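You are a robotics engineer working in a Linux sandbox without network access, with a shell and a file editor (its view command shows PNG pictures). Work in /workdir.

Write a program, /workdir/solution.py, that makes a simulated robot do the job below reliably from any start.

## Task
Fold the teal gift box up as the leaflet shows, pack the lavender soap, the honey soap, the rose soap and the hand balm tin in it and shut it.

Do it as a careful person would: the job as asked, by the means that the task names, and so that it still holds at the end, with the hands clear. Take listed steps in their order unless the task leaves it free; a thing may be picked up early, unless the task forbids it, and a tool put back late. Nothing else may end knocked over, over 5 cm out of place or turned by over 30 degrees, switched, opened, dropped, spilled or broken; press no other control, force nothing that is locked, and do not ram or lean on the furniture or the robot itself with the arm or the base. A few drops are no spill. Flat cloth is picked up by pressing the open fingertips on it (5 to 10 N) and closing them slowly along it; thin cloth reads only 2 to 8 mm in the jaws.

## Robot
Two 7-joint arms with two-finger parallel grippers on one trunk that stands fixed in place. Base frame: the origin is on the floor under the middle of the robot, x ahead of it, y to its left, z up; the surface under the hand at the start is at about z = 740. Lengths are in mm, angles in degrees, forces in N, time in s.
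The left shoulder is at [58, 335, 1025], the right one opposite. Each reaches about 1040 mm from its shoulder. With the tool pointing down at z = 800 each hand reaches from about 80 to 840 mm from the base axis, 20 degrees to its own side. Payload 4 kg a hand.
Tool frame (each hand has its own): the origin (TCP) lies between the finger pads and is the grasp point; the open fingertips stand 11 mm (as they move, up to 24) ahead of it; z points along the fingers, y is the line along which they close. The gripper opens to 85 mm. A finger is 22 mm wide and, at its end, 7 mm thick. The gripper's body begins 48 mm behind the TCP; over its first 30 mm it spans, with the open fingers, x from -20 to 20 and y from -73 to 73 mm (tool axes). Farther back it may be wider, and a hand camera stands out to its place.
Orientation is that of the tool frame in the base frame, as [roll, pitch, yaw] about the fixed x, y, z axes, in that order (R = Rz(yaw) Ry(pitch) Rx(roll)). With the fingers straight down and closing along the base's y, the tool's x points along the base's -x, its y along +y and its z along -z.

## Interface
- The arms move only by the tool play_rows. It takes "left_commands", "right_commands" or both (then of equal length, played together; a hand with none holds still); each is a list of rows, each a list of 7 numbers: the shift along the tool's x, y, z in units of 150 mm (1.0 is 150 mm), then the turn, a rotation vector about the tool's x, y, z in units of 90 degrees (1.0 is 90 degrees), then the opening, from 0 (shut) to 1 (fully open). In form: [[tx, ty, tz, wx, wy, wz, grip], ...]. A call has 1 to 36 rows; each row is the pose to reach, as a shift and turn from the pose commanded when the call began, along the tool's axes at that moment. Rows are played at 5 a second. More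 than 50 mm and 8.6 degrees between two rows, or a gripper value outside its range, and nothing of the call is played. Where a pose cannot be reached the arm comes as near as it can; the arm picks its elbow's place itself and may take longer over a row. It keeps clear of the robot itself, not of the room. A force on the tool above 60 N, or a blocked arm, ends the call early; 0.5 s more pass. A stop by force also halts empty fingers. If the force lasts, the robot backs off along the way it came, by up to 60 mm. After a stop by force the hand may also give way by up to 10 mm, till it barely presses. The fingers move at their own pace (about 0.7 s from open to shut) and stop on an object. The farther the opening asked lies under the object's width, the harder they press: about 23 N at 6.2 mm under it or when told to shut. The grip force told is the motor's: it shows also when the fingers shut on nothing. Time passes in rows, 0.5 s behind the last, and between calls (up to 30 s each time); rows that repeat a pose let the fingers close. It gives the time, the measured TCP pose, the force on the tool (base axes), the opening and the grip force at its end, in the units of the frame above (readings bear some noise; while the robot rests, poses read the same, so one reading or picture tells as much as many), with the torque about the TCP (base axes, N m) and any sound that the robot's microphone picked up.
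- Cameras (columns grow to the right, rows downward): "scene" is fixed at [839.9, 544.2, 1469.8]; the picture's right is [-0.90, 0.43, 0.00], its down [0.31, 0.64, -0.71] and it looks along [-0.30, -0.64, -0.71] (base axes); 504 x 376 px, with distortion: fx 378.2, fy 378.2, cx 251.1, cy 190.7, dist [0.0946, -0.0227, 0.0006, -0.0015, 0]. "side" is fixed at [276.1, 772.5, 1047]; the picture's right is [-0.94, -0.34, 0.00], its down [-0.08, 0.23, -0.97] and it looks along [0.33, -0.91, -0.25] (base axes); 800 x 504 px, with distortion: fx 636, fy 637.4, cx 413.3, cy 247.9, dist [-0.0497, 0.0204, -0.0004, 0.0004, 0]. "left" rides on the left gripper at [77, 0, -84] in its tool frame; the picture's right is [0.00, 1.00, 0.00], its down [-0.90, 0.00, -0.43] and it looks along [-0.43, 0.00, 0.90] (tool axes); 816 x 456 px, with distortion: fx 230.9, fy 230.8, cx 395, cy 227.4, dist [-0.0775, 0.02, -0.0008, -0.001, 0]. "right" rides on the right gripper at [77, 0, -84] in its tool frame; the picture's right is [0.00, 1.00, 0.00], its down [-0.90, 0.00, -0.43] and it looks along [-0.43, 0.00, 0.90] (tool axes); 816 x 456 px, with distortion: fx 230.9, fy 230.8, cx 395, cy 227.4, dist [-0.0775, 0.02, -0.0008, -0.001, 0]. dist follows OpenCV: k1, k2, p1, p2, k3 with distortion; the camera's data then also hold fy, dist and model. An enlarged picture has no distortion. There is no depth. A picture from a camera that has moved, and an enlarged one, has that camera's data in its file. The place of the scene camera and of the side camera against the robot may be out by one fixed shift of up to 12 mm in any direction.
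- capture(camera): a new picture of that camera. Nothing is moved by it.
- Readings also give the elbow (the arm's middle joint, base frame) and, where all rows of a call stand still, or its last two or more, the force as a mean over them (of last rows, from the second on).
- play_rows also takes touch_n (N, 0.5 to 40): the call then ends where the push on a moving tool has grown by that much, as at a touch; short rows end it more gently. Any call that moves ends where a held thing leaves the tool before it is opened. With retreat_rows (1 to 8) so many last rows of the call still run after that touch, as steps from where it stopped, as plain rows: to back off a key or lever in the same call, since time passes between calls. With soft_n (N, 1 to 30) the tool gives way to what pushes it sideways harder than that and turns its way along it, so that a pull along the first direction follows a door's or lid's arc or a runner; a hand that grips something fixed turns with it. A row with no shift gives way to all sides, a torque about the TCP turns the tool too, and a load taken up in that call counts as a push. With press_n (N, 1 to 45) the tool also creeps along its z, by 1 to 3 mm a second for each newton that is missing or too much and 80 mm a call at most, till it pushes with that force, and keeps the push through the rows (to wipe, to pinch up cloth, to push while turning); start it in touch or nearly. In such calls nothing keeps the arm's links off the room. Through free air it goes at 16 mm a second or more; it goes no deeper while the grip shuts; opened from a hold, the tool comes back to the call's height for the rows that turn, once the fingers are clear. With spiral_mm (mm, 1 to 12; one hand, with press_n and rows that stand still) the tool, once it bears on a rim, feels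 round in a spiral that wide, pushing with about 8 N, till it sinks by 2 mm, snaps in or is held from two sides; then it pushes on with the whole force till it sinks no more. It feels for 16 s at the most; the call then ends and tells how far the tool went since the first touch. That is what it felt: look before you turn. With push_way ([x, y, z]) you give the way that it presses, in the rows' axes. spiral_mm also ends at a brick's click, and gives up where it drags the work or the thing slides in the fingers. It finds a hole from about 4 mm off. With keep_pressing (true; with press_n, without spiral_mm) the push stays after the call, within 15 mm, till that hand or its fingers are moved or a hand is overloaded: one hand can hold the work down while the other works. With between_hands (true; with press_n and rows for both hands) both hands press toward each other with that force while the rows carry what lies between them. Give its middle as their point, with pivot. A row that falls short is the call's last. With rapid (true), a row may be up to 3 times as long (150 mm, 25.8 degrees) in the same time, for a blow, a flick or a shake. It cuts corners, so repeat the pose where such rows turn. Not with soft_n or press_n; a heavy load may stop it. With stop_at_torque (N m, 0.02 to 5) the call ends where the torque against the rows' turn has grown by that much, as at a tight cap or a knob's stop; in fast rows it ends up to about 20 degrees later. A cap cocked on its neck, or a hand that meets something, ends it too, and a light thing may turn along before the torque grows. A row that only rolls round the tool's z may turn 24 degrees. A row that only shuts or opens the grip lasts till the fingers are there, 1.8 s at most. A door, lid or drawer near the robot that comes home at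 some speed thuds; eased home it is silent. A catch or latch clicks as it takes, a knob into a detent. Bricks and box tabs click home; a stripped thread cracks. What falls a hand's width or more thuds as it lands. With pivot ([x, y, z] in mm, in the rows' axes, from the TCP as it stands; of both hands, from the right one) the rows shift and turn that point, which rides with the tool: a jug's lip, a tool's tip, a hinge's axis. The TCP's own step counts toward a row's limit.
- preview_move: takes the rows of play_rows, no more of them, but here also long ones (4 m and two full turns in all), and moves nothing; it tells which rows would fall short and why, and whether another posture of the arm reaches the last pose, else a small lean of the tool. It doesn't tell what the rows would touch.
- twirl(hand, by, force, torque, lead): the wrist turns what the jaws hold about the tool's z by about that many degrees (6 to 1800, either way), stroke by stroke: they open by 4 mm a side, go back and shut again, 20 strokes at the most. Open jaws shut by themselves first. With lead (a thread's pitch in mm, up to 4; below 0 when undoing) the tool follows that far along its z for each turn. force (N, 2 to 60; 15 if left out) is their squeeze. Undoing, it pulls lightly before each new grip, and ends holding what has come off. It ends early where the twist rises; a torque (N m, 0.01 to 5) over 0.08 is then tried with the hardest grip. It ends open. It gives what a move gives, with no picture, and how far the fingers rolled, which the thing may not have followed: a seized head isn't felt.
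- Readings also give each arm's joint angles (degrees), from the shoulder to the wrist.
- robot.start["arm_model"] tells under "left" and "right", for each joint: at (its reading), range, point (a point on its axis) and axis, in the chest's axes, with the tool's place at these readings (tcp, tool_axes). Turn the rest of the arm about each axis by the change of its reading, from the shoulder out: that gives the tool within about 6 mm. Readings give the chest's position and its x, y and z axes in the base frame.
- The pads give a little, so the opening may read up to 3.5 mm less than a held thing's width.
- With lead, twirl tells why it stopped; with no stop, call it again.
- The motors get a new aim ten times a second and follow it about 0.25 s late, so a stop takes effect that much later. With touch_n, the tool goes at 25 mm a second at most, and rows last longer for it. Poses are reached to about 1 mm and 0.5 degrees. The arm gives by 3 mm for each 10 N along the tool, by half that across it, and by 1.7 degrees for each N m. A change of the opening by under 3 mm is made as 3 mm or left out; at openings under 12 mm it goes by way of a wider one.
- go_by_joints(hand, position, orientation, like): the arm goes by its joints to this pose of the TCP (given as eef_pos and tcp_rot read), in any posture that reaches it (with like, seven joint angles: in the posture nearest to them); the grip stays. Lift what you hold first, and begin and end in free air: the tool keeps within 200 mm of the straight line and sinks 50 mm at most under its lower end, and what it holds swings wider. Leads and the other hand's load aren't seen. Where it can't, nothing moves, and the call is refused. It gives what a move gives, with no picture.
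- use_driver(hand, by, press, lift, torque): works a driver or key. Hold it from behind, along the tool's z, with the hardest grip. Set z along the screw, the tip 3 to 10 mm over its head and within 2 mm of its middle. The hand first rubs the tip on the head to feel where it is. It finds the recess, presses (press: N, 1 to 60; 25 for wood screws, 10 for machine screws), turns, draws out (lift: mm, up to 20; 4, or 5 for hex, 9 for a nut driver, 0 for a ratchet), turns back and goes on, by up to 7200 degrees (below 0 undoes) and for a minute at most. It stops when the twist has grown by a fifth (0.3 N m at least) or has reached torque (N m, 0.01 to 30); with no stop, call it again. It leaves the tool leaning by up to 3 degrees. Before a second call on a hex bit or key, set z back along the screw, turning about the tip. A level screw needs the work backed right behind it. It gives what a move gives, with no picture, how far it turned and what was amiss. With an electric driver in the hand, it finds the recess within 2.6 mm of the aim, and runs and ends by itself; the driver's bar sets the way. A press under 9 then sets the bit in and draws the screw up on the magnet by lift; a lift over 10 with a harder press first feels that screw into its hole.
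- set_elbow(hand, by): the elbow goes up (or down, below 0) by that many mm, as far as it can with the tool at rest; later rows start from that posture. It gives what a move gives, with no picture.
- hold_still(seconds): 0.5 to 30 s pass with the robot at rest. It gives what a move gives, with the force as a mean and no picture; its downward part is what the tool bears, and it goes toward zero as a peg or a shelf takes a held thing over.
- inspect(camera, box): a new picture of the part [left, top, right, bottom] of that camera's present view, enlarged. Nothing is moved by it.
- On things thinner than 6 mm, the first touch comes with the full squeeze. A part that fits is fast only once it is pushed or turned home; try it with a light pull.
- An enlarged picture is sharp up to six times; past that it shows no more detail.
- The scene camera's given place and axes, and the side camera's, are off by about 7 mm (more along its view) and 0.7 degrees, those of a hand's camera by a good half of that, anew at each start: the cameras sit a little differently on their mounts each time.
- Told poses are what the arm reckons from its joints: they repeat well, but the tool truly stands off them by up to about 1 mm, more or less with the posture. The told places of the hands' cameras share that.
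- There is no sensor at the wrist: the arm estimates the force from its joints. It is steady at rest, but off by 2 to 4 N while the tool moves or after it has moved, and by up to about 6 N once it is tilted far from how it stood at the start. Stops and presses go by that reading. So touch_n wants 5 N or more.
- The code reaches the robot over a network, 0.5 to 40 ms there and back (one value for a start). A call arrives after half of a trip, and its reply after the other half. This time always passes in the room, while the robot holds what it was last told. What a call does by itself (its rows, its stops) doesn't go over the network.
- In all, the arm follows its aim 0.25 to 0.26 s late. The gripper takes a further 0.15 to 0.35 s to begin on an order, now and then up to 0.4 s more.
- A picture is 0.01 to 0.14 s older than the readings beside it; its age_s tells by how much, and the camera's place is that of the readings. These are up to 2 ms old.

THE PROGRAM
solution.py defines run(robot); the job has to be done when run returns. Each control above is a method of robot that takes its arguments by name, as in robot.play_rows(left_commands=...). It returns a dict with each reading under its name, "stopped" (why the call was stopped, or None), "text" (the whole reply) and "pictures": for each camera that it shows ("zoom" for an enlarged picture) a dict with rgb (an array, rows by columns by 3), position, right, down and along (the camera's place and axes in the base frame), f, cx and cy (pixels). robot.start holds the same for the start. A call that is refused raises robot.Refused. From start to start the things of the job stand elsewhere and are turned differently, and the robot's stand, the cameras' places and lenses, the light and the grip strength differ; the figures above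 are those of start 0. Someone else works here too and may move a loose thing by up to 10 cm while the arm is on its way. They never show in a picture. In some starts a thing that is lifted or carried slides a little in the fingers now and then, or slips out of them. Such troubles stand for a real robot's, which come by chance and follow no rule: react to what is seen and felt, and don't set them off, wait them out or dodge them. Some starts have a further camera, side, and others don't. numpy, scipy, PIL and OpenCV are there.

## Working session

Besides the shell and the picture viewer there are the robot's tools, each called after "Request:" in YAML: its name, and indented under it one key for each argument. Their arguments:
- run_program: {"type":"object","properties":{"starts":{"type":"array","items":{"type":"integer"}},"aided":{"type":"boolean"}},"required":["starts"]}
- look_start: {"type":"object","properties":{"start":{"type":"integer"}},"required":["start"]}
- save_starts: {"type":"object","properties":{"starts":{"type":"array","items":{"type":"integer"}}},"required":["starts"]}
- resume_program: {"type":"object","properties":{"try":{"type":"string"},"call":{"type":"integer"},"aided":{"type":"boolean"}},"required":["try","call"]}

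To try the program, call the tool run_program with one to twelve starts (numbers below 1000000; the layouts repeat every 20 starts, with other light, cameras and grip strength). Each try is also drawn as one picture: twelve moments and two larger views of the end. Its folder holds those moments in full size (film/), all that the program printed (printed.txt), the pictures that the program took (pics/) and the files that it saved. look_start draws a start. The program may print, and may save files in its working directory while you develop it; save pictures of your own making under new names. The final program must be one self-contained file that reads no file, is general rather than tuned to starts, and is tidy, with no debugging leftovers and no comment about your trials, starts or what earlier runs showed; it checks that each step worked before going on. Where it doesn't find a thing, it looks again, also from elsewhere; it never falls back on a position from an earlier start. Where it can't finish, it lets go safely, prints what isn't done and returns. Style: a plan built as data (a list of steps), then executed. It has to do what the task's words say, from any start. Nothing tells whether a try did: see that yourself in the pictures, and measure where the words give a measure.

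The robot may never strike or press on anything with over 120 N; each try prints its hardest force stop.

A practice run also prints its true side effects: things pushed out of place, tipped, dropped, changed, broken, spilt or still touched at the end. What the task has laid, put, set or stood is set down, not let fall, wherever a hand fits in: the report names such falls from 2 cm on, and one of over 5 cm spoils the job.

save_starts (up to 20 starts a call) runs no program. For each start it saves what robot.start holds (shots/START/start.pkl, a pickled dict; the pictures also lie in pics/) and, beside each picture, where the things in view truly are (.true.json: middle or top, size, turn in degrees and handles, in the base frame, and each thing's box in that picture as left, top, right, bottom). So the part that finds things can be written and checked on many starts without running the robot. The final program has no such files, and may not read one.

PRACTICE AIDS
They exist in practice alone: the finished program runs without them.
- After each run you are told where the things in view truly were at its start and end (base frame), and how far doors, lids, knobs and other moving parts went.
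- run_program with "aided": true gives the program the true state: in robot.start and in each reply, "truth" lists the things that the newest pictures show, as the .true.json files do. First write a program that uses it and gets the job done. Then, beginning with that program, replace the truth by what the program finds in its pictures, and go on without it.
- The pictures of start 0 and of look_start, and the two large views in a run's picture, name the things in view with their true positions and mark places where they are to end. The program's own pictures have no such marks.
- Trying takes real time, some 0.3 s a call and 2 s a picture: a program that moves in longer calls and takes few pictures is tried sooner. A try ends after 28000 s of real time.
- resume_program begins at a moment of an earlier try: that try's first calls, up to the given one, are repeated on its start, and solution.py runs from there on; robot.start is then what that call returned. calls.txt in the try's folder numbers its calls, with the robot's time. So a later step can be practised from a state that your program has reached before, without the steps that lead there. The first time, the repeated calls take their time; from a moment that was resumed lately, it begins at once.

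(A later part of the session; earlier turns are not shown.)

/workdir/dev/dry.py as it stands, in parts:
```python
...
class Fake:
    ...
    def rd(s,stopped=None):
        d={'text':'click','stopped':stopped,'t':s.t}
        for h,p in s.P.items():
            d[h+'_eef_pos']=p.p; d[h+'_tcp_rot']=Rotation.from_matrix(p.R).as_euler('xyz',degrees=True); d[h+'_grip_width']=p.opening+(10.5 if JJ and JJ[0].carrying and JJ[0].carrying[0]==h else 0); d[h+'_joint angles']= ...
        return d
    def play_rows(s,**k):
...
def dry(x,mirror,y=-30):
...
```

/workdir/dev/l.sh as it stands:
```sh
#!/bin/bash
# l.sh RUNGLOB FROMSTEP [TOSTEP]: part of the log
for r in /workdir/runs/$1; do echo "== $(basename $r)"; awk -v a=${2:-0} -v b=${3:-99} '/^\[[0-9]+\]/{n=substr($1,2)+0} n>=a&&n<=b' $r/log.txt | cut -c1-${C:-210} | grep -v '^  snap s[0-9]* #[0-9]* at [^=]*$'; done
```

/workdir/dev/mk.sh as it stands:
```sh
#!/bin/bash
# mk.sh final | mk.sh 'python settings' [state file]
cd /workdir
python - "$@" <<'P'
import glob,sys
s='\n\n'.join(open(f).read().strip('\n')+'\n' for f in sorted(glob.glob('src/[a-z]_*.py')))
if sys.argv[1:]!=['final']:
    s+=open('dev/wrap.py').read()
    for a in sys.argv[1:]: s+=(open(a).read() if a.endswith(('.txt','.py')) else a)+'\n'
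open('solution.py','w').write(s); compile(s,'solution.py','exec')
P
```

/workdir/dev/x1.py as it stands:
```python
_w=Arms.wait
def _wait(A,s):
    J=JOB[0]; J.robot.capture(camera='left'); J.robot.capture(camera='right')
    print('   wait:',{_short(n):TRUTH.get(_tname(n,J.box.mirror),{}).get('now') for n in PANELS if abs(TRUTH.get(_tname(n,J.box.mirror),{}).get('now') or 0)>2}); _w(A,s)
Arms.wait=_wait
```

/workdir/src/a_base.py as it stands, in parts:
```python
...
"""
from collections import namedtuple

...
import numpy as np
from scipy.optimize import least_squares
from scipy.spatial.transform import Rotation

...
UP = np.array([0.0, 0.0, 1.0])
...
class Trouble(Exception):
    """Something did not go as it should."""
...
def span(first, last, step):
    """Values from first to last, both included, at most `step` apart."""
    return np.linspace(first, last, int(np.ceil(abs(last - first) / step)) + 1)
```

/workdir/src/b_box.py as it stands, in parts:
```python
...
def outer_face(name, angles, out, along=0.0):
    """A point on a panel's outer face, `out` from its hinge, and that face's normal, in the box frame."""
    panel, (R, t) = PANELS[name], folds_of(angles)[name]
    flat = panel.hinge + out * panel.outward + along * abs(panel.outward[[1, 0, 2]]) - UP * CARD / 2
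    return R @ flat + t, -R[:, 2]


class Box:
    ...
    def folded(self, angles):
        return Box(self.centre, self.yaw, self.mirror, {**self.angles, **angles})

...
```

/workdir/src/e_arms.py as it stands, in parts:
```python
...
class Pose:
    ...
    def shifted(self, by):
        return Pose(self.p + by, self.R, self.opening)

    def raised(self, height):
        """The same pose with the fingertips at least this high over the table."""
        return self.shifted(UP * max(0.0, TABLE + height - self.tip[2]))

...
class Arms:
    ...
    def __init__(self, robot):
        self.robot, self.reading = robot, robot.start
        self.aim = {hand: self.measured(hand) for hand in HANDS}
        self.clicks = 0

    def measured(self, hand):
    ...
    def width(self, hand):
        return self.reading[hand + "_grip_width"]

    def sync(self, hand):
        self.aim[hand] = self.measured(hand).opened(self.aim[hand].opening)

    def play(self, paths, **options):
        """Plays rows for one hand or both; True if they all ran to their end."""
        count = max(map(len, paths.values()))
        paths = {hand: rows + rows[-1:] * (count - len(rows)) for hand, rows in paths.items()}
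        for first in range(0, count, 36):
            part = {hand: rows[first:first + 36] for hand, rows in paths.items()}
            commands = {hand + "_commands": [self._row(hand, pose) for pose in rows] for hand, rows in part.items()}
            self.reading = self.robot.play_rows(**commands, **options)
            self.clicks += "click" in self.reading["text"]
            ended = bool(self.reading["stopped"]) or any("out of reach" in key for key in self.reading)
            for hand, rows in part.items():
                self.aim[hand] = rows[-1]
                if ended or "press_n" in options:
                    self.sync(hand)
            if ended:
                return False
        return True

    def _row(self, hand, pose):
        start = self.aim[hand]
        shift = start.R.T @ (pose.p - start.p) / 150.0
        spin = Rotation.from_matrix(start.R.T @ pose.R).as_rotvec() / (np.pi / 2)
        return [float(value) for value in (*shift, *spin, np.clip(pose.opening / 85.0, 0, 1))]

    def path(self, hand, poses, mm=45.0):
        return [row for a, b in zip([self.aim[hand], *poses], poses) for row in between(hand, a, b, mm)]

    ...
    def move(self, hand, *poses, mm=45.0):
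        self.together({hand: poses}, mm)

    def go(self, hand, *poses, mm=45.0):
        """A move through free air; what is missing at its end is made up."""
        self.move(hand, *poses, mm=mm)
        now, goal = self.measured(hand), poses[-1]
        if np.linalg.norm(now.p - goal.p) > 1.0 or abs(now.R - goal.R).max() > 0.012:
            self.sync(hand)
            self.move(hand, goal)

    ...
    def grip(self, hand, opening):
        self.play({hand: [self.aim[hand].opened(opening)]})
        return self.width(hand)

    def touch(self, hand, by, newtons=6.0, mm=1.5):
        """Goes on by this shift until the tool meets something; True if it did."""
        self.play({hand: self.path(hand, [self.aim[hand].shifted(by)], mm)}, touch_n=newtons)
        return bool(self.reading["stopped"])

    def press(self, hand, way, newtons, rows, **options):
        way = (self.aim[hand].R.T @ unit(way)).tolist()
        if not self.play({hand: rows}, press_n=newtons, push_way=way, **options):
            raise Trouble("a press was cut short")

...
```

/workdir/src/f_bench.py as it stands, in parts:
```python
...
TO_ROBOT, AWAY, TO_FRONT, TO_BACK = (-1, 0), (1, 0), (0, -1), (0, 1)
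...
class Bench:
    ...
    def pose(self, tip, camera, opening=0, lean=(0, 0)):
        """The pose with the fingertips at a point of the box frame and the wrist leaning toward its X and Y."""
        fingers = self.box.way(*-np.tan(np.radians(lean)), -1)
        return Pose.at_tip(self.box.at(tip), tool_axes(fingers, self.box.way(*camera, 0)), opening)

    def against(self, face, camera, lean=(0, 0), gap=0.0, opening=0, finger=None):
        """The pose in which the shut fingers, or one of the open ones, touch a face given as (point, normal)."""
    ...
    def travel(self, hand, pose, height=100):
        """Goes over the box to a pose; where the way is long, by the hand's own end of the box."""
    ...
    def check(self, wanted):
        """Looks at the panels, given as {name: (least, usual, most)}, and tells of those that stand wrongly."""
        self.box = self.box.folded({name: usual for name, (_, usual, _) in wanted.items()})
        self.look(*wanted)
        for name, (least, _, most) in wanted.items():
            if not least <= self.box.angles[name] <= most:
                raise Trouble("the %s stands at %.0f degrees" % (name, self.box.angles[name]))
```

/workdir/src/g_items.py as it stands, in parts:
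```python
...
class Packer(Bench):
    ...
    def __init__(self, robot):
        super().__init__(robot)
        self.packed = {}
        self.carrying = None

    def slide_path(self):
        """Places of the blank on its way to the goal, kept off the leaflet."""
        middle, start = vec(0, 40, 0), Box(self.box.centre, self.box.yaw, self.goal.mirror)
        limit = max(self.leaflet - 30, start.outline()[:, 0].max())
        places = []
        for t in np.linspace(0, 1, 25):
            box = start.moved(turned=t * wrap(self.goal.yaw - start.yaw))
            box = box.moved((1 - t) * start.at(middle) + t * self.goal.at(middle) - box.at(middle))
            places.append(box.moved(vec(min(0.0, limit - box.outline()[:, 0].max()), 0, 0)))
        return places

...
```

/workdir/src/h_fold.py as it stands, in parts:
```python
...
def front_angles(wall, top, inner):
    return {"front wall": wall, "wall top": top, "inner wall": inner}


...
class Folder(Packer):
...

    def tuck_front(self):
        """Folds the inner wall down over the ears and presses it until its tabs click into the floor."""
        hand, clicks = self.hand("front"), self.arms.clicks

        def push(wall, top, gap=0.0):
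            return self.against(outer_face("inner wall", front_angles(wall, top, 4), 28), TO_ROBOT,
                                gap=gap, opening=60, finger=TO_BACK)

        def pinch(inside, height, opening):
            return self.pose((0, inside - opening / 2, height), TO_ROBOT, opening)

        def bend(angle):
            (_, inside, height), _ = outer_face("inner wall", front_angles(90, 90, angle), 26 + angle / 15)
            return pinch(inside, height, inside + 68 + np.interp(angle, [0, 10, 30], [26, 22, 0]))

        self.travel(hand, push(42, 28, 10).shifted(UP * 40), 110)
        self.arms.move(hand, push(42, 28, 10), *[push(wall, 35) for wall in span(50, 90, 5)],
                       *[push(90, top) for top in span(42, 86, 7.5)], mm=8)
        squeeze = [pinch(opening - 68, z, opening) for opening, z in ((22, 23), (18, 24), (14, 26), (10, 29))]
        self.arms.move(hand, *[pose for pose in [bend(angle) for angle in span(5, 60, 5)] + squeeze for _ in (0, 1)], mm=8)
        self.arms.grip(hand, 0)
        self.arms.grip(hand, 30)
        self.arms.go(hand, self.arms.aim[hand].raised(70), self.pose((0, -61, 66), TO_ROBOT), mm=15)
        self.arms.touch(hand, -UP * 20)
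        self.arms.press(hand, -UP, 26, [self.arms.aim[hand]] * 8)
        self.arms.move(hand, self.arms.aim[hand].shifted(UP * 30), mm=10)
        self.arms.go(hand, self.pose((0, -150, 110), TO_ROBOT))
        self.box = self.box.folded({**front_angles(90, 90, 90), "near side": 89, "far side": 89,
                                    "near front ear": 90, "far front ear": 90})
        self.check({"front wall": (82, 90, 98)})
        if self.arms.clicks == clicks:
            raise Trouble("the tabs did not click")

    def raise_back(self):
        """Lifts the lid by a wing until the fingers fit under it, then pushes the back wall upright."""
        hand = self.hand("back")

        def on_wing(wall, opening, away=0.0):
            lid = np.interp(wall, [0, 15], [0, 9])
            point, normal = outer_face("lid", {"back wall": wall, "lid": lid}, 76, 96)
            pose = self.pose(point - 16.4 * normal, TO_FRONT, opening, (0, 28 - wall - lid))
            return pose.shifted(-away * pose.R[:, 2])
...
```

View /workdir/v.png

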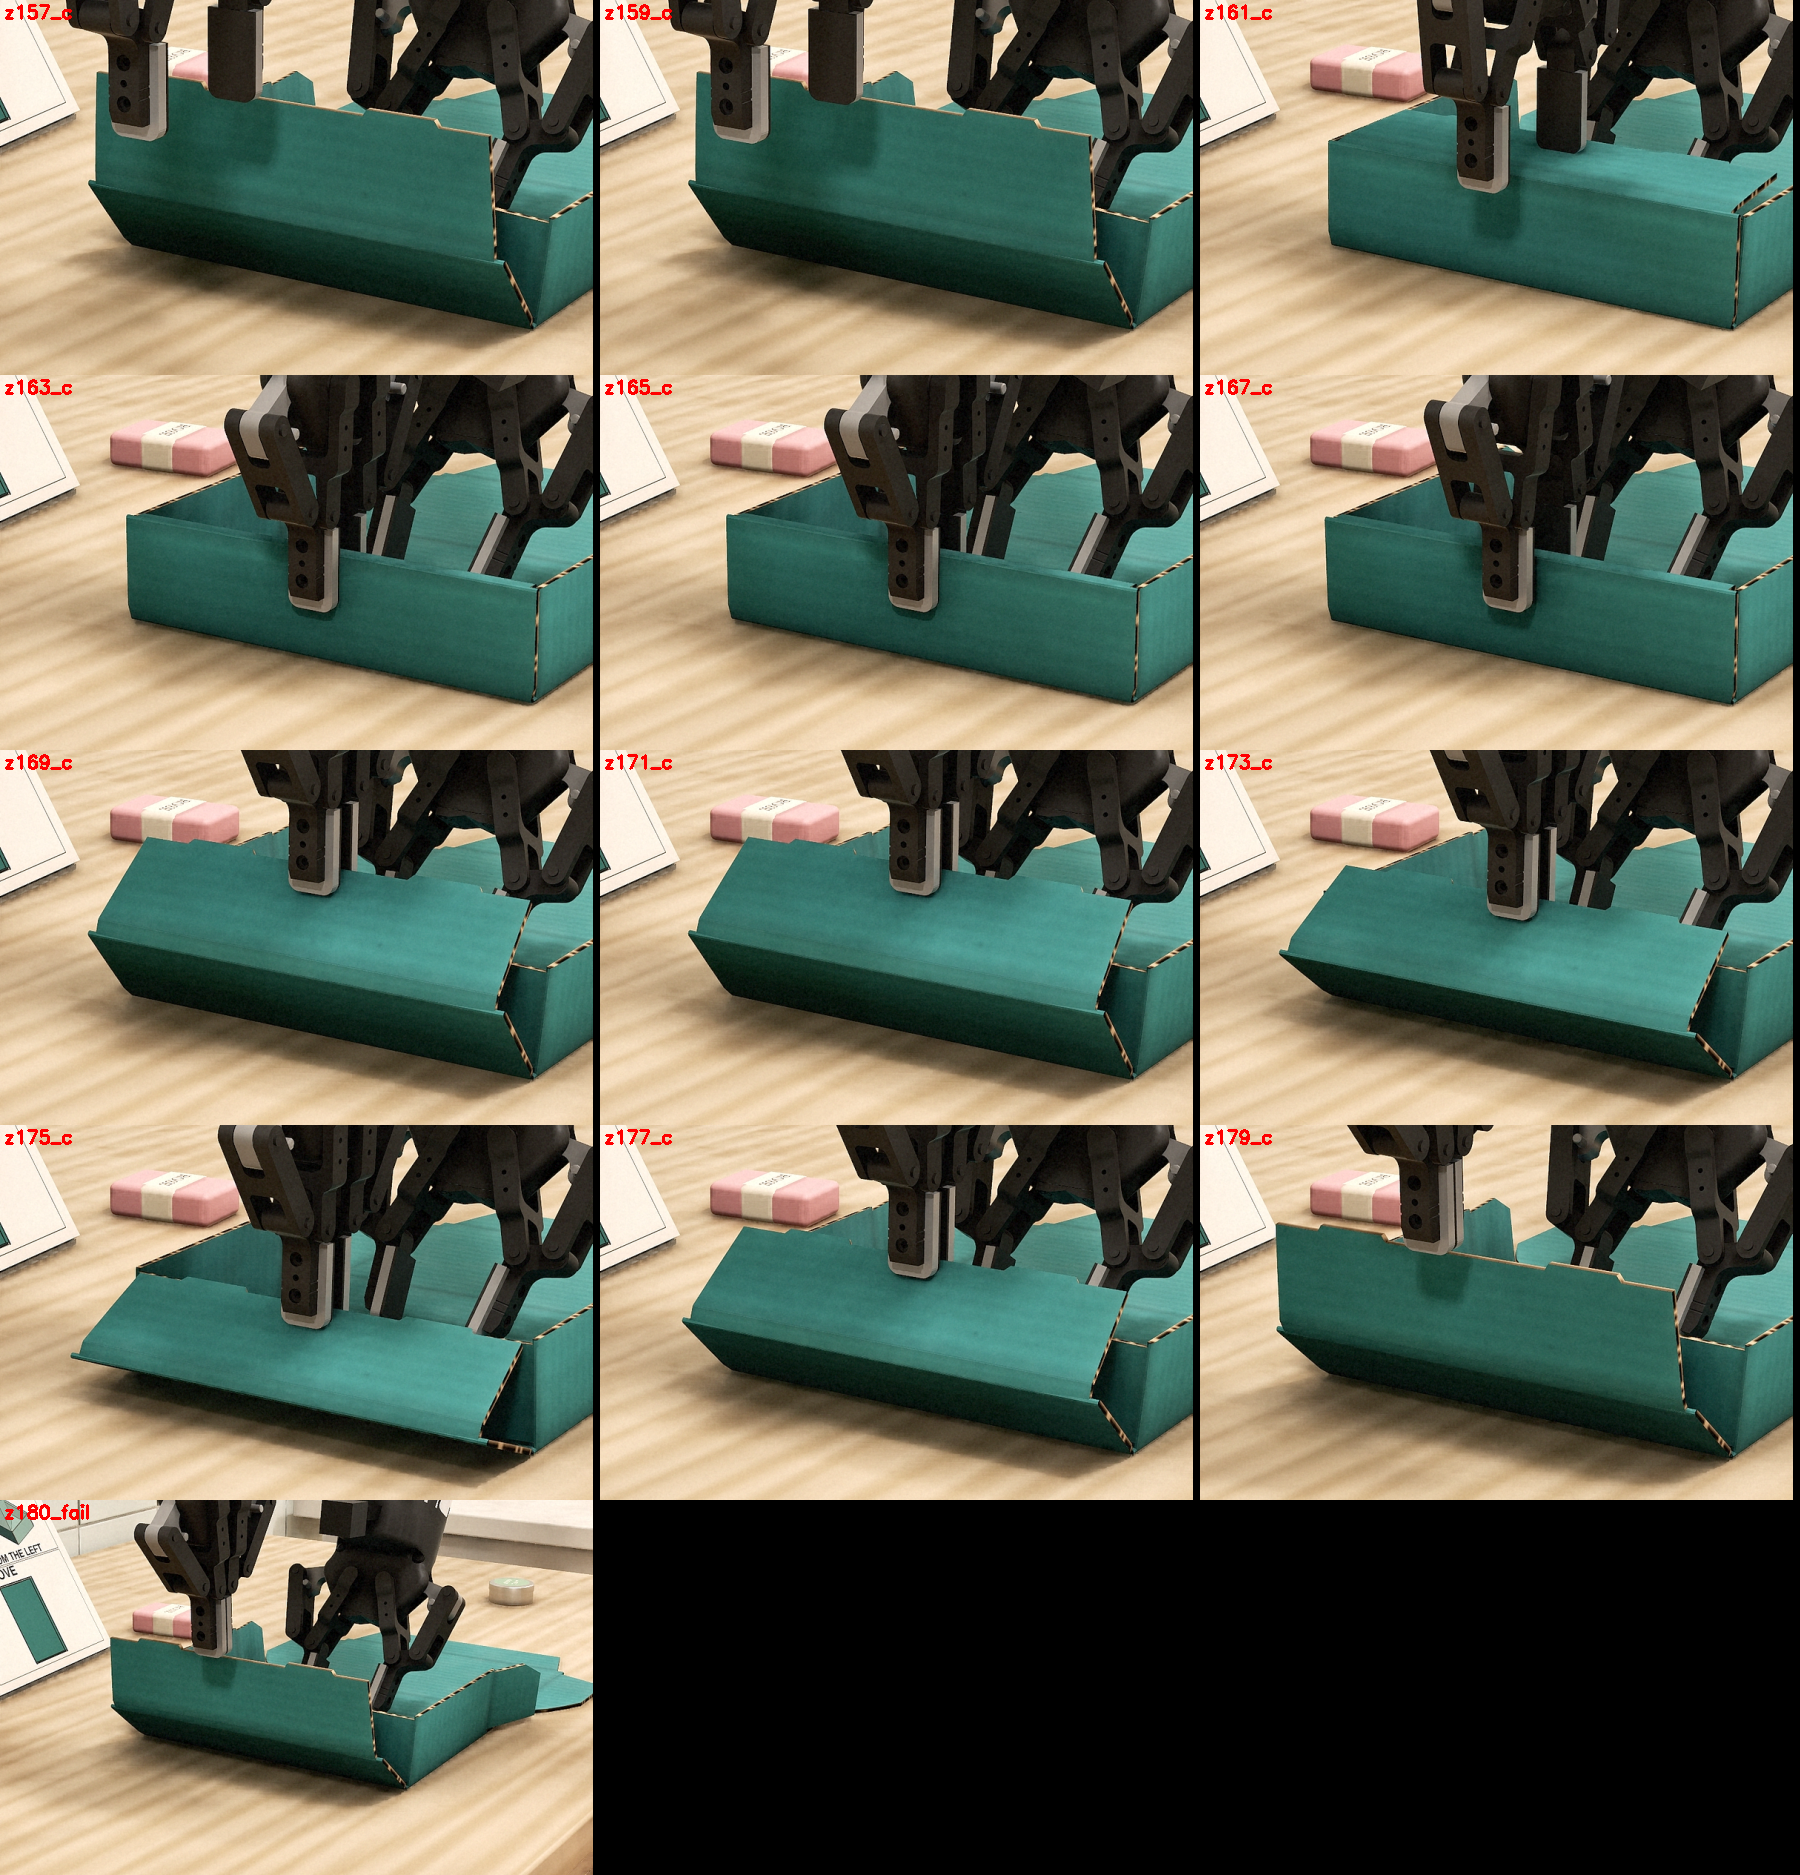

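```bash
cd /workdir && grep -n "tuck" dev/t3.py dev/t2.py dev/core.py 2>/dev/null | cut -c1-160 | head; grep -l "click" runs/0[0-3]*/printed.txt | head -20; sed -n '/def tuck/,/def [a-z]*(/p' dev/t3.py | cut -c1-200 | head -50
```

```text
runs/020_start0/printed.txt
```

```bash
cd /workdir && grep -n "tuck" runs/020_start0/solution.py | cut -c1-150; tail -42 runs/020_start0/solution.py | cut -c1-170; cut -c1-260 runs/020_start0/printed.txt | sed -E "s/'[a-z ]*(side|ear|lid|flap|wing|back wall)': -?[0-9.]*,? ?//g" | tail -32
```

```text
308:    def tuck(s,h,X=0):
318:        s.look('tuck_up',C)
320:        s.look('tuck_flat',C)
327:            s.look('tuck_%d'%hi,C); s.wrist('left','w')
329:        s.look('tuck_shut',C)
331:        s.look('tuck_open',C); s.wrist('left','w')
        s.robot.hold_still(seconds=3)
        s.look('front_up',C)
        a.move(h,*[Q(t,t2,31) for t,t2 in zip(np.linspace(85,45,6),np.linspace(42,18,6))],P(-130,90),mm=12)
        s.look('front_free',C)
    def tuck(s,h,X=0):
        a=s.a; C=(0,-70,30)
        d=lambda t: vec(0,-cos(t),sin(t))
        def Q(t1,t2,t3,r,gap=0):
            t=t1+t2+t3; n=vec(0,-sin(t),-cos(t))
            q=vec(X,-66.5,1.4)+48*d(t1)+7*d(t1+t2)+r*d(t)+(1.4+gap)*n
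            return s.against(q,n,(-1,0),(0,0),60,vec(0,1,0))
        p0=Q(45,30,4,28,10)
        a.go(h,s.up(h,110),p0.shifted(UP*40),p0)
        a.move(h,*[Q(t,35,4,28) for t in np.arange(50,90.1,5)],mm=8)
        s.look('tuck_up',C)
        a.move(h,*[Q(90,t,4,28) for t in np.arange(42,86.1,7.3)],mm=8)
        s.look('tuck_flat',C)
        def T(phi):
            r=np.interp(phi,[0,45,90],[26,28,38]); gap=np.interp(phi,[0,10,30],[26,22,0])
            yi=-59.5+r*cos(phi)+1.4*sin(phi); z=49.4-r*sin(phi)+1.4*cos(phi); yo=-68-gap
            return s.F.pose((X,(yi+yo)/2,z),(-1,0),yi-yo)
        for lo,hi in ((0,30),(30,55),(55,75),(75,90)):
            a.move(h,*[T(p) for p in np.arange(lo+5,hi+.1,5) for k in (0,1)],mm=8)
            s.look('tuck_%d'%hi,C); s.wrist('left','w')
        a.grip(h,0)
        s.look('tuck_shut',C)
        a.grip(h,40)
        s.look('tuck_open',C); s.wrist('left','w')
def run(robot):
    J=Job(robot); a=J.a; h='right'; a.aim[h].opening=30
    print([k for k in robot.start.keys()])
    J.look('s'); C=(0,-70,30)
    P=lambda y,z,o: J.F.pose((0,y,z),(-1,0),o)
    a.go(h,P(-63,70,30),P(-60,62,0))
    for n in (8,15,25):
        a.touch(h,-UP*16,n,1)
        print(a.reading['text'].split('chest')[-1][-300:])
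        J.look('press%d'%n,C)
        a.move(h,a.aim[h].shifted(UP*10))
        J.look('free',C)
    a.go(h,P(-120,120,0))
    J.wrist('left','w')
['stopped', 'text', 't', 'left_eef_pos', 'left_tcp_rot', 'left_wrist_force', 'left_mean force', 'left_still pressing with', 'left_ft_torque', 'left_grip_width', 'left_grip_force', 'left_joint angles', 'left_elbow', 'right_eef_pos', 'right_tcp_rot', 'right_wris
z00_s {'wall top': 76.8, 'inner wall': 102.1, 'front wall': 89.6, } [513.0, -45.0, 741.0] 1.0 0
  t=166.8 l[509.8 -0.4 765.2] F[-2.7 3.0 34.3] w54 R[513.7 -107.4 827.4] F[0.6 -2.0 2.1] w0
  t=167.5 l[509.8 -0.4 765.2] F[-2.7 2.9 34.1] w54 R[513.7 -104.8 826.2] F[0.4 -1.9 2.0] w0
  t=171.0 l[509.8 -0.4 765.2] F[-2.7 2.8 34.3] w54 R[514.3 -105.8 816.4] F[-0.8 -1.6 2.8] w0 | heard: click, click |touch
 axes: [[1.0, 0.0, 0.0006], [0.0, 1.0, 0.0], [-0.0006, 0.0, 1.0]]
heard: click, click
stopped in row 15 (right hand): the force on the tool changed by as much as was asked; the commanded pose now lies on the row's line, as far along as the tool got
z01_press8 {'wall top': 80.5, 'inner wall': 98.5, 'front wall': 89.5, } [513.0, -45.0, 741.0] 1.0 0
  t=171.7 l[509.8 -0.4 765.2] F[-2.6 2.9 33.9] w54 R[514.6 -105.2 826.2] F[-0.3 -2.1 0.8] w0
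z02_free {'wall top': 80.5, 'inner wall': 98.5, 'front wall': 89.5, } [513.0, -45.0, 741.0] 1.0 0
  t=175.5 l[509.8 -0.4 765.2] F[-2.5 2.6 33.6] w54 R[514.5 -104.7 815.9] F[-2.6 -2.9 11.6] w0
 axes: [[1.0, 0.0, 0.0008], [0.0, 1.0, 0.0], [-0.0008, 0.0, 1.0]]
z03_press15 {'wall top': 80.6, 'inner wall': 98.5, 'front wall': 89.7, } [513.0, -45.0, 741.0] 1.0 0
  t=176.2 l[509.8 -0.4 765.2] F[-2.8 2.8 34.3] w54 R[513.5 -105.4 819.4] F[0.2 -0.5 0.7] w0
z04_free {'wall top': 80.6, 'inner wall': 98.5, 'front wall': 89.5, } [513.0, -45.0, 741.0] 1.0 0
  t=180.0 l[509.8 -0.4 765.2] F[-2.3 2.6 33.6] w54 R[514.5 -103.9 814.7] F[-4.4 -1.2 21.7] w0
 axes: [[1.0, 0.0, 0.0011], [0.0, 1.0, -0.0001], [-0.0011, 0.0001, 1.0]]
z05_press25 {'wall top': 88.9, 'inner wall': 90.2, 'front wall': 90.5, } [513.0, -46.0, 741.0] 1.0 0
  t=180.7 l[509.8 -0.5 765.2] F[-2.8 2.8 34.3] w54 R[514.0 -104.9 815.3] F[1.1 1.1 3.6] w0
z06_free {'wall top': 89.2, 'inner wall': 89.9, 'front wall': 89.4, } [513.0, -46.0, 741.0] 1.0 0
  t=182.6 l[509.8 -0.5 765.2] F[-2.7 2.8 33.9] w54 R[514.5 -165.0 882.7] F[-0.7 0.2 2.3] w0
  t=184.1 l[509.8 -0.5 765.2] F[-2.6 2.8 34.0] w54 R[515.7 -167.4 884.8] F[-1.1 -1.6 0.4] w0
```

```bash
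cd /workdir && for r in 018 019; do echo == $r; sed -n '/^def run/,$p' runs/${r}_start0/solution.py | cut -c1-170 | head -24; cut -c1-260 runs/${r}_start0/printed.txt | sed -E "s/'[a-z ]*(side|ear|lid|flap|wing|back wall)': -?[0-9.]*,? ?//g; s/l\[[^]]*\] F\[[^]]*\] w54//" | tail -22|cut -c1-130; done
```

```text
== 018
def run(robot):
    J=Job(robot); a=J.a; a.aim['right'].opening=0
    J.look('s')
    J.tuck('right')
z00_s {'inner wall': 4.3, 'wall top': 34.8, 'front wall': 50.4, } [512.0, -45.0, 741.0] 1.0 0
  t=137.8  R[515.0 -204.8 864.8] F[0.4 -0.6 1.8] w60
  t=139.6  R[514.3 -207.7 823.8] F[0.3 -1.0 1.2] w60
  t=142.3  R[512.9 -126.5 838.7] F[-0.7 -3.2 2.3] w60
z01_tuck_up {'inner wall': 5.4, 'wall top': 42.5, 'front wall': 85.4, } [513.0, -45.0, 741.0] 1.0 0
  t=144.3  R[514.0 -108.3 812.6] F[-2.0 -1.2 7.8] w61
z02_tuck_flat {'wall top': 72.0, 'inner wall': 15.1, 'front wall': 90.8, } [513.0, -45.0, 741.0] 1.0 0
  t=147.3  R[514.0 -96.1 802.6] F[-1.5 -3.2 8.2] w33
z03_tuck_30 {'wall top': 97.4, 'inner wall': 14.5, 'front wall': 90.3, } [513.0, -45.0, 741.0] 1.0 0
  t=150.6  R[514.7 -98.8 792.2] F[-1.0 -0.5 7.5] w28
z05_tuck_55 {'wall top': 98.0, 'inner wall': 38.7, 'front wall': 90.5, } [513.0, -45.0, 741.0] 1.0 0
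  t=153.3  R[515.5 -102.5 786.1] F[-3.1 -2.3 14.2] w21
z07_tuck_75 {'wall top': 98.1, 'inner wall': 57.8, 'front wall': 90.5, } [513.0, -45.0, 741.0] 1.0 0
  t=155.1  R[515.2 -103.3 785.6] F[-2.6 1.5 20.9] w20
z09_tuck_90 {'wall top': 97.4, 'inner wall': 60.2, 'front wall': 89.6, } [513.0, -45.0, 741.0] 1.0 0
  t=155.8  R[515.2 -103.5 785.6] F[-2.8 1.0 20.9] w20
z11_tuck_shut {'wall top': 97.4, 'inner wall': 60.6, 'front wall': 89.2, } [513.0, -45.0, 741.0] 1.0 0
  t=158.0  R[514.5 -103.0 787.2] F[-1.8 -0.1 3.3] w40
z12_tuck_open {'wall top': 91.4, 'inner wall': 47.5, 'front wall': 87.8, } [513.0, -45.0, 741.0] 1.0 0
== 019
def run(robot):
    J=Job(robot); a=J.a; h='right'; a.aim[h].opening=40
    J.look('s'); C=(0,-70,30)
    P=lambda y,z,o: J.F.pose((0,y,z),(-1,0),o)
    a.move(h,P(-57,23,22),P(-57,23,22),mm=3)
    J.look('pre',C)
    a.grip(h,0)
    J.look('shut',C)
    for k in range(3):
        a.move(h,a.aim[h].shifted(UP*2+J.F.way(0,-2,0)),a.aim[h].shifted(UP*2+J.F.way(0,-2,0)))
        J.look('lift',C)
    a.grip(h,30)
    J.look('open',C); J.wrist('left','w')
z00_s {'wall top': 91.4, 'inner wall': 47.5, 'front wall': 87.8, } [513.0, -45.0, 741.0] 1.0 0
  t=159.0  R[514.3 -102.8 779.6] F[1.1 5.1 6.9] w23
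z01_pre {'wall top': 96.4, 'inner wall': 62.6, 'front wall': 88.7, } [513.0, -45.0, 741.0] 1.0 0
  t=160.1  R[514.5 -103.8 779.8] F[-0.1 4.1 7.5] w20
z02_shut {'wall top': 86.5, 'inner wall': 76.8, 'front wall': 88.8, } [513.0, -45.0, 741.0] 1.0 0
  t=161.1  R[514.3 -105.1 780.1] F[0.0 5.0 3.6] w18
z03_lift {'wall top': 79.4, 'inner wall': 87.8, 'front wall': 88.8, } [513.0, -45.0, 741.0] 1.0 0
  t=162.0  R[514.3 -107.4 780.1] F[0.3 5.4 2.0] w13
z04_lift {'wall top': 70.3, 'inner wall': 104.3, 'front wall': 89.5, } [513.0, -45.0, 741.0] 1.0 0
  t=162.9  R[514.3 -109.0 780.1] F[2.1 7.4 -2.6] w9
z05_lift {'wall top': 71.0, 'inner wall': 109.2, 'front wall': 89.9, } [513.0, -45.0, 741.0] 1.0 0
  t=165.1  R[513.8 -109.0 780.5] F[-1.5 0.7 0.8] w30
z06_open {'wall top': 76.8, 'inner wall': 102.1, 'front wall': 89.6, } [513.0, -45.0, 741.0] 1.0 0
```

```bash
cd /workdir && python - <<'P'
f='/workdir/src/h_fold.py'; s=open(f).read()
a=s.index('    def tuck_front'); b=s.index('    def raise_back')
s=s[:a]+'''    def tuck_front(self):
        """Folds the inner wall down over the ears and presses it until its tabs click into the floor."""
        hand, clicks = self.hand("front"), self.arms.clicks
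        wall, top, inner = (self.box.angles[name] for name in front_angles(0, 0, 0))

        def push(wall, top, gap=0.0):
            return self.against(outer_face("inner wall", front_angles(wall, top, inner), 28), TO_ROBOT,
                                gap=gap, opening=60, finger=TO_BACK)

        def pinch(inside, height, opening):
            return self.pose((0, inside - opening / 2, height), TO_ROBOT, opening)

        def bend(angle):
            (_, inside, height), _ = outer_face("inner wall", front_angles(90, 90, angle),
                                                np.interp(angle, [0, 45, 70], [26, 28, 38]))
            return pinch(inside, height, inside + 68 + np.interp(angle, [0, 10, 30], [26, 22, 0]))

        self.travel(hand, push(wall - 8, top - 7, 10).shifted(UP * 40), 110)
        self.arms.move(hand, push(wall - 8, top - 7, 10), *[push(angle, top) for angle in span(wall, 90, 5)],
                       *[push(90, angle) for angle in span(top, 90 - inner, 7.5)], mm=8)
        self.arms.move(hand, *[bend(angle) for angle in span(5, 70, 5) for _ in (0, 1)], mm=8)
        for low in (12, 9, 15):
            self.arms.move(hand, pinch(-42, low, 26), pinch(-42, low, 26), pinch(-46, low, 22), mm=3)
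            self.arms.move(hand, *[pinch(-57 - 7 * t, low + 7 * t, 0) for t in np.linspace(0, 1, 12)])
            if self.arms.grip(hand, 0) < 12:
                break
        closed = self.arms.width(hand) < 12
        self.arms.grip(hand, 30)
        self.arms.move(hand, self.arms.aim[hand].raised(70), mm=15)
        if not closed:
            raise Trouble("the inner wall does not go down")
        self.arms.go(hand, self.pose((0, -61, 66), TO_ROBOT), mm=15)
        self.arms.touch(hand, -UP * 20)
        self.arms.press(hand, -UP, 26, [self.arms.aim[hand]] * 8)
        self.arms.move(hand, self.arms.aim[hand].shifted(UP * 30), mm=10)
        self.arms.go(hand, self.pose((0, -150, 110), TO_ROBOT))
        self.box = self.box.folded({**front_angles(90, 90, 90), "near side": 89, "far side": 89,
                                    "near front ear": 90, "far front ear": 90})
        self.check({"front wall": (82, 90, 98)})
        if self.arms.clicks == clicks:
            raise Trouble("the tabs did not click")

'''+s[b:]
open(f,'w').write(s)
P
dev/mk.sh 'VERBOSE_STEPS=(12,);SNAP_STEPS=range(12,40)' runs/045_start3/state12_154.txt dev/x1.py
```

```text
(no output)
```

Request:
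resume_program:
  try: "045_start3"
  call: 154
  aided: true

```text
start 3: the program ran to its end; ended at 288 s after 6 calls; force stops 0; side effects: gift box is still touched; gift box front is still touched; gift box inner is still touched; picture: runs/048_start3/film.png
truly, at the start (base frame, mm): teal gift box middle [383.0, 221.0, 741.0], turned -158.0 degrees; lavender soap middle [601.0, 455.0, 750.0], turned 30.0 degrees; teal gift box inside top [383.0, 219.0, 743.0], turned -158.0 degrees; honey soap middle [317.0, 418.0, 750.0], turned 149.0 degrees; rose soap middle [695.0, -134.0, 750.0], turned 6.0 degrees; hand balm tin middle [486.0, -169.0, 749.0], turned 22.0 degrees; teal gift box left front ear middle [464.0, 354.0, 741.0], turned to -0.0 degrees (shut 90.0, open 0.0); teal gift box left side middle [499.0, 269.0, 741.0], turned to 0.0 degrees (shut 90.0, open 0.0); teal gift box wall top middle [338.0, 330.0, 741.0], turned to 0.0 degrees (shut 90.0, open 0.0); teal gift box inner wall middle [328.0, 355.0, 741.0], turned to 0.0 degrees (shut 90.0, open 0.0); teal gift box front wall middle [348.0, 305.0, 741.0], turned to -0.0 degrees (shut 90.0, open 0.0); teal gift box right lid wing middle [344.0, 12.0, 741.0], turned to 0.0 degrees (shut 90.0, open 0.0); teal gift box left back ear middle [533.0, 185.0, 741.0], turned to 0.0 degrees (shut 90.0, open 0.0); teal gift box lid middle [449.0, 58.0, 741.0], turned to 0.0 degrees (shut 90.0, open 0.0); teal gift box lid flap middle [480.0, -17.0, 741.0], turned to 0.0 degrees (shut 90.0, open 0.0); teal gift box right back ear middle [301.0, 90.0, 741.0], turned to 0.0 degrees (shut 90.0, open 0.0)
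truly, at the end (base frame, mm): teal gift box middle [448.0, 40.0, 741.0], turned -179.0 degrees; lavender soap middle [601.0, 455.0, 750.0], turned 30.0 degrees; teal gift box inside top [448.0, 38.0, 743.0], turned -179.0 degrees; honey soap middle [400.0, 470.0, 750.0], turned 89.0 degrees; rose soap middle [695.0, -134.0, 750.0], turned 6.0 degrees; hand balm tin middle [489.0, -410.0, 749.0], turned 97.0 degrees; teal gift box wall top middle [447.0, 103.0, 789.0], turned to 97.8 degrees (shut 90.0, open 0.0); teal gift box inner wall middle [447.0, 90.0, 767.0], turned to 57.2 degrees (shut 90.0, open 0.0); teal gift box front wall middle [447.0, 107.0, 766.0], turned to 89.9 degrees (shut 90.0, open 0.0); teal gift box back wall middle [449.0, -51.0, 742.0], turned to 0.4 degrees (shut 90.0, open 0.0); teal gift box right side middle [346.0, 38.0, 766.0], turned to 90.1 degrees (shut 90.0, open 0.0); teal gift box left side middle [549.0, 42.0, 766.0], turned to 90.1 degrees (shut 90.0, open 0.0); teal gift box left back ear middle [556.0, -48.0, 765.0], turned to -10.1 degrees (shut 90.0, open 0.0); teal gift box right back ear middle [340.0, -51.0, 765.0], turned to -17.0 degrees (shut 90.0, open 0.0); teal gift box lid middle [451.0, -136.0, 742.0], turned to -0.5 degrees (shut 90.0, open 0.0); teal gift box right lid wing middle [336.0, -141.0, 742.0], turned to 0.0 degrees (shut 90.0, open 0.0)
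truly, parts that move: teal gift box left front ear turns from 90 (shut) to 0 (open) degrees: -0 at the start, -0 to 97.7 on the way, 89.6 at the end; teal gift box left side turns from 90 (shut) to 0 (open) degrees: 0 at the start, 0 to 90.1 on the way, 90.1 at the end; teal gift box wall top turns from 90 (shut) to 0 (open) degrees: 0 at the start, 0 to 97.8 on the way, 97.8 at the end; teal gift box inner wall turns from 90 (shut) to 0 (open) degrees: 0 at the start, 0 to 57.2 on the way, 57.2 at the end; teal gift box front wall turns from 90 (shut) to 0 (open) degrees: -0 at the start, -0 to 90.4 on the way, 89.9 at the end; teal gift box right lid wing turns from 90 (shut) to 0 (open) degrees: 0 at the start, 0 to 0 on the way, 0 at the end; teal gift box left back ear turns from 90 (shut) to 0 (open) degrees: 0 at the start, -10.1 to 0 on the way, -10.1 at the end; teal gift box lid turns from 90 (shut) to 0 (open) degrees: 0 at the start, -0.5 to 0 on the way, -0.5 at the end
  TROUBLE 12 #158 a move was cut short: stopped in row 28 (left hand): the held thing left the tool; the commanded pose is now the measured one
```

```bash
cd /workdir && dev/l.sh '048*'
```

```text
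== 048_start3
[12] lock the inner wall #154 t=267 wall=0
   #155 t=275 L[0.9 -166.4 102.6] F[0 0 1] w60 
   #156 t=276 L[-0.0 -166.1 102.0] F[1 2 2] w60 
   #157 t=281 L[0.1 -63.0 53.7] F[0 0 7] w60 
   #158 t=288 L[1.4 -55.1 17.8] F[1 0 1] w23 stopped in row 28 (left hand): the held thing left the tool; the commanded pose is now the measured one
  TROUBLE 12 #158 a move was cut short: stopped in row 28 (left hand): the held thing left the tool; the commanded pose is now the measured one
  snap fail #160 at [448.0 40.0] 181.0 err [0.0 0.3] 0.0 fw=52/90 wt=35/98 iw=3/57 ns=83/90 fs=85/90 nfe=79/90 ffe=76/90 nbe=-21/-17 fbe=-12/-10
```

```bash
cd /workdir && python - <<'P'
f='/workdir/src/e_arms.py'; s=open(f).read()
a=s.index('    def play('); b=s.index('    def _row')
s=s[:a]+'''    def play(self, paths, **options):
        """Plays rows for one hand or both; True if they all ran to their end."""
        count = max(map(len, paths.values()))
        paths = {hand: rows + rows[-1:] * (count - len(rows)) for hand, rows in paths.items()}
        commands = {hand + "_commands": [self._row(hand, pose) for pose in rows[:36]] for hand, rows in paths.items()}
        self.reading = self.robot.play_rows(**commands, **options)
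        self.clicks += "click" in self.reading["text"]
        ended = self.reading["stopped"] or any("out of reach" in key for key in self.reading)
        for hand, rows in paths.items():
            self.aim[hand] = rows[:36][-1]
            if ended or "press_n" in options:
                self.sync(hand)
        sprang_off = re.search(r"row (\\d+).*left the tool", self.reading["stopped"] or "")
        if sprang_off and not self.carrying:
            row = int(sprang_off.group(1))
            return self.play({hand: self.path(hand, [rows[row - 1]]) + rows[row:] for hand, rows in paths.items()}, **options)
        return not ended and (count <= 36 or self.play({hand: rows[36:] for hand, rows in paths.items()}, **options))

'''+s[b:]
s=s.replace("        self.clicks = 0\n","        self.clicks, self.carrying = 0, None\n")
open(f,'w').write(s)
f='/workdir/src/a_base.py'; s=open(f).read()
s=s.replace("from collections","import re\nfrom collections").replace("from scipy.optimize import least_squares\n","")
open(f,'w').write(s)
f='/workdir/src/g_items.py'; s=open(f).read()
s=s.replace("        self.carrying = None\n\n    def slide_path","\n    def slide_path").replace("self.carrying","self.arms.carrying")
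open(f,'w').write(s)
f='/workdir/dev/dry.py'; s=open(f).read()
s=s.replace("JJ[0].carrying","JJ[0].arms.carrying"); open(f,'w').write(s)
P
grep -c least_squares src/*.py | grep -v ':0'; dev/mk.sh 'VERBOSE_STEPS=(12,);SNAP_STEPS=range(12,40)' runs/045_start3/state12_154.txt dev/x1.py
```

```text
(no output)
```

Request:
resume_program:
  try: "045_start3"
  call: 154
  aided: true

```text
start 3: the program ran to its end; ended at 747 s after 282 calls; force stops 0; side effects: none; picture: runs/049_start3/film.png
truly, at the start (base frame, mm): teal gift box middle [383.0, 221.0, 741.0], turned -158.0 degrees; lavender soap middle [601.0, 455.0, 750.0], turned 30.0 degrees; teal gift box inside top [383.0, 219.0, 743.0], turned -158.0 degrees; honey soap middle [317.0, 418.0, 750.0], turned 149.0 degrees; rose soap middle [695.0, -134.0, 750.0], turned 6.0 degrees; hand balm tin middle [486.0, -169.0, 749.0], turned 22.0 degrees; teal gift box left front ear middle [464.0, 354.0, 741.0], turned to -0.0 degrees (shut 90.0, open 0.0); teal gift box left side middle [499.0, 269.0, 741.0], turned to 0.0 degrees (shut 90.0, open 0.0); teal gift box wall top middle [338.0, 330.0, 741.0], turned to 0.0 degrees (shut 90.0, open 0.0); teal gift box inner wall middle [328.0, 355.0, 741.0], turned to 0.0 degrees (shut 90.0, open 0.0); teal gift box front wall middle [348.0, 305.0, 741.0], turned to -0.0 degrees (shut 90.0, open 0.0); teal gift box right lid wing middle [344.0, 12.0, 741.0], turned to 0.0 degrees (shut 90.0, open 0.0); teal gift box left back ear middle [533.0, 185.0, 741.0], turned to 0.0 degrees (shut 90.0, open 0.0); teal gift box lid middle [449.0, 58.0, 741.0], turned to 0.0 degrees (shut 90.0, open 0.0); teal gift box lid flap middle [480.0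, -17.0, 741.0], turned to 0.0 degrees (shut 90.0, open 0.0); teal gift box right back ear middle [301.0, 90.0, 741.0], turned to 0.0 degrees (shut 90.0, open 0.0)
truly, at the end (base frame, mm): teal gift box middle [451.0, 40.0, 741.0], turned -179.0 degrees; lavender soap middle [405.0, 65.0, 753.0], turned 1.0 degrees; honey soap middle [495.0, 66.0, 753.0], turned -179.0 degrees; rose soap middle [407.0, 7.0, 753.0], turned -179.0 degrees; hand balm tin middle [496.0, 10.0, 752.0], turned 83.0 degrees; teal gift box lid middle [451.0, 32.0, 790.0], turned to 92.6 degrees (shut 90.0, open 0.0); teal gift box back wall middle [452.0, -28.0, 766.0], turned to 87.3 degrees (shut 90.0, open 0.0); teal gift box wall top middle [449.0, 103.0, 790.0], turned to 89.2 degrees (shut 90.0, open 0.0); teal gift box left back ear middle [527.0, -22.0, 766.0], turned to 89.4 degrees (shut 90.0, open 0.0); teal gift box right back ear middle [377.0, -25.0, 766.0], turned to 89.4 degrees (shut 90.0, open 0.0); teal gift box front wall middle [449.0, 106.0, 766.0], turned to 89.4 degrees (shut 90.0, open 0.0); teal gift box lid flap middle [450.0, 95.0, 770.0], turned to 87.0 degrees (shut 90.0, open 0.0); teal gift box inner wall middle [450.0, 99.0, 766.0], turned to 89.9 degrees (shut 90.0, open 0.0); teal gift box left lid wing middle [548.0, 37.0, 772.0], turned to 88.4 degrees (shut 90.0, open 0.0); teal gift box right lid wing middle [353.0, 33.0, 772.0], turned to 88.4 degrees (shut 90.0, open 0.0); teal gift box right front ear middle [377.0, 102.0, 766.0], turned to 89.6 degrees (shut 90.0, open 0.0)
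truly, parts that move: teal gift box left front ear turns from 90 (shut) to 0 (open) degrees: -0 at the start, -0 to 97.5 on the way, 89.6 at the end; teal gift box left side turns from 90 (shut) to 0 (open) degrees: 0 at the start, 0 to 90.7 on the way, 89.3 at the end; teal gift box wall top turns from 90 (shut) to 0 (open) degrees: 0 at the start, 0 to 97.8 on the way, 89.2 at the end; teal gift box inner wall turns from 90 (shut) to 0 (open) degrees: 0 at the start, 0 to 109.8 on the way, 89.9 at the end; teal gift box front wall turns from 90 (shut) to 0 (open) degrees: -0 at the start, -0 to 90.5 on the way, 89.4 at the end; teal gift box right lid wing turns from 90 (shut) to 0 (open) degrees: 0 at the start, 0 to 152.7 on the way, 88.4 at the end; teal gift box left back ear turns from 90 (shut) to 0 (open) degrees: 0 at the start, -10.1 to 146.7 on the way, 89.4 at the end; teal gift box lid turns from 90 (shut) to 0 (open) degrees: 0 at the start, -1.8 to 92.6 on the way, 92.6 at the end
```

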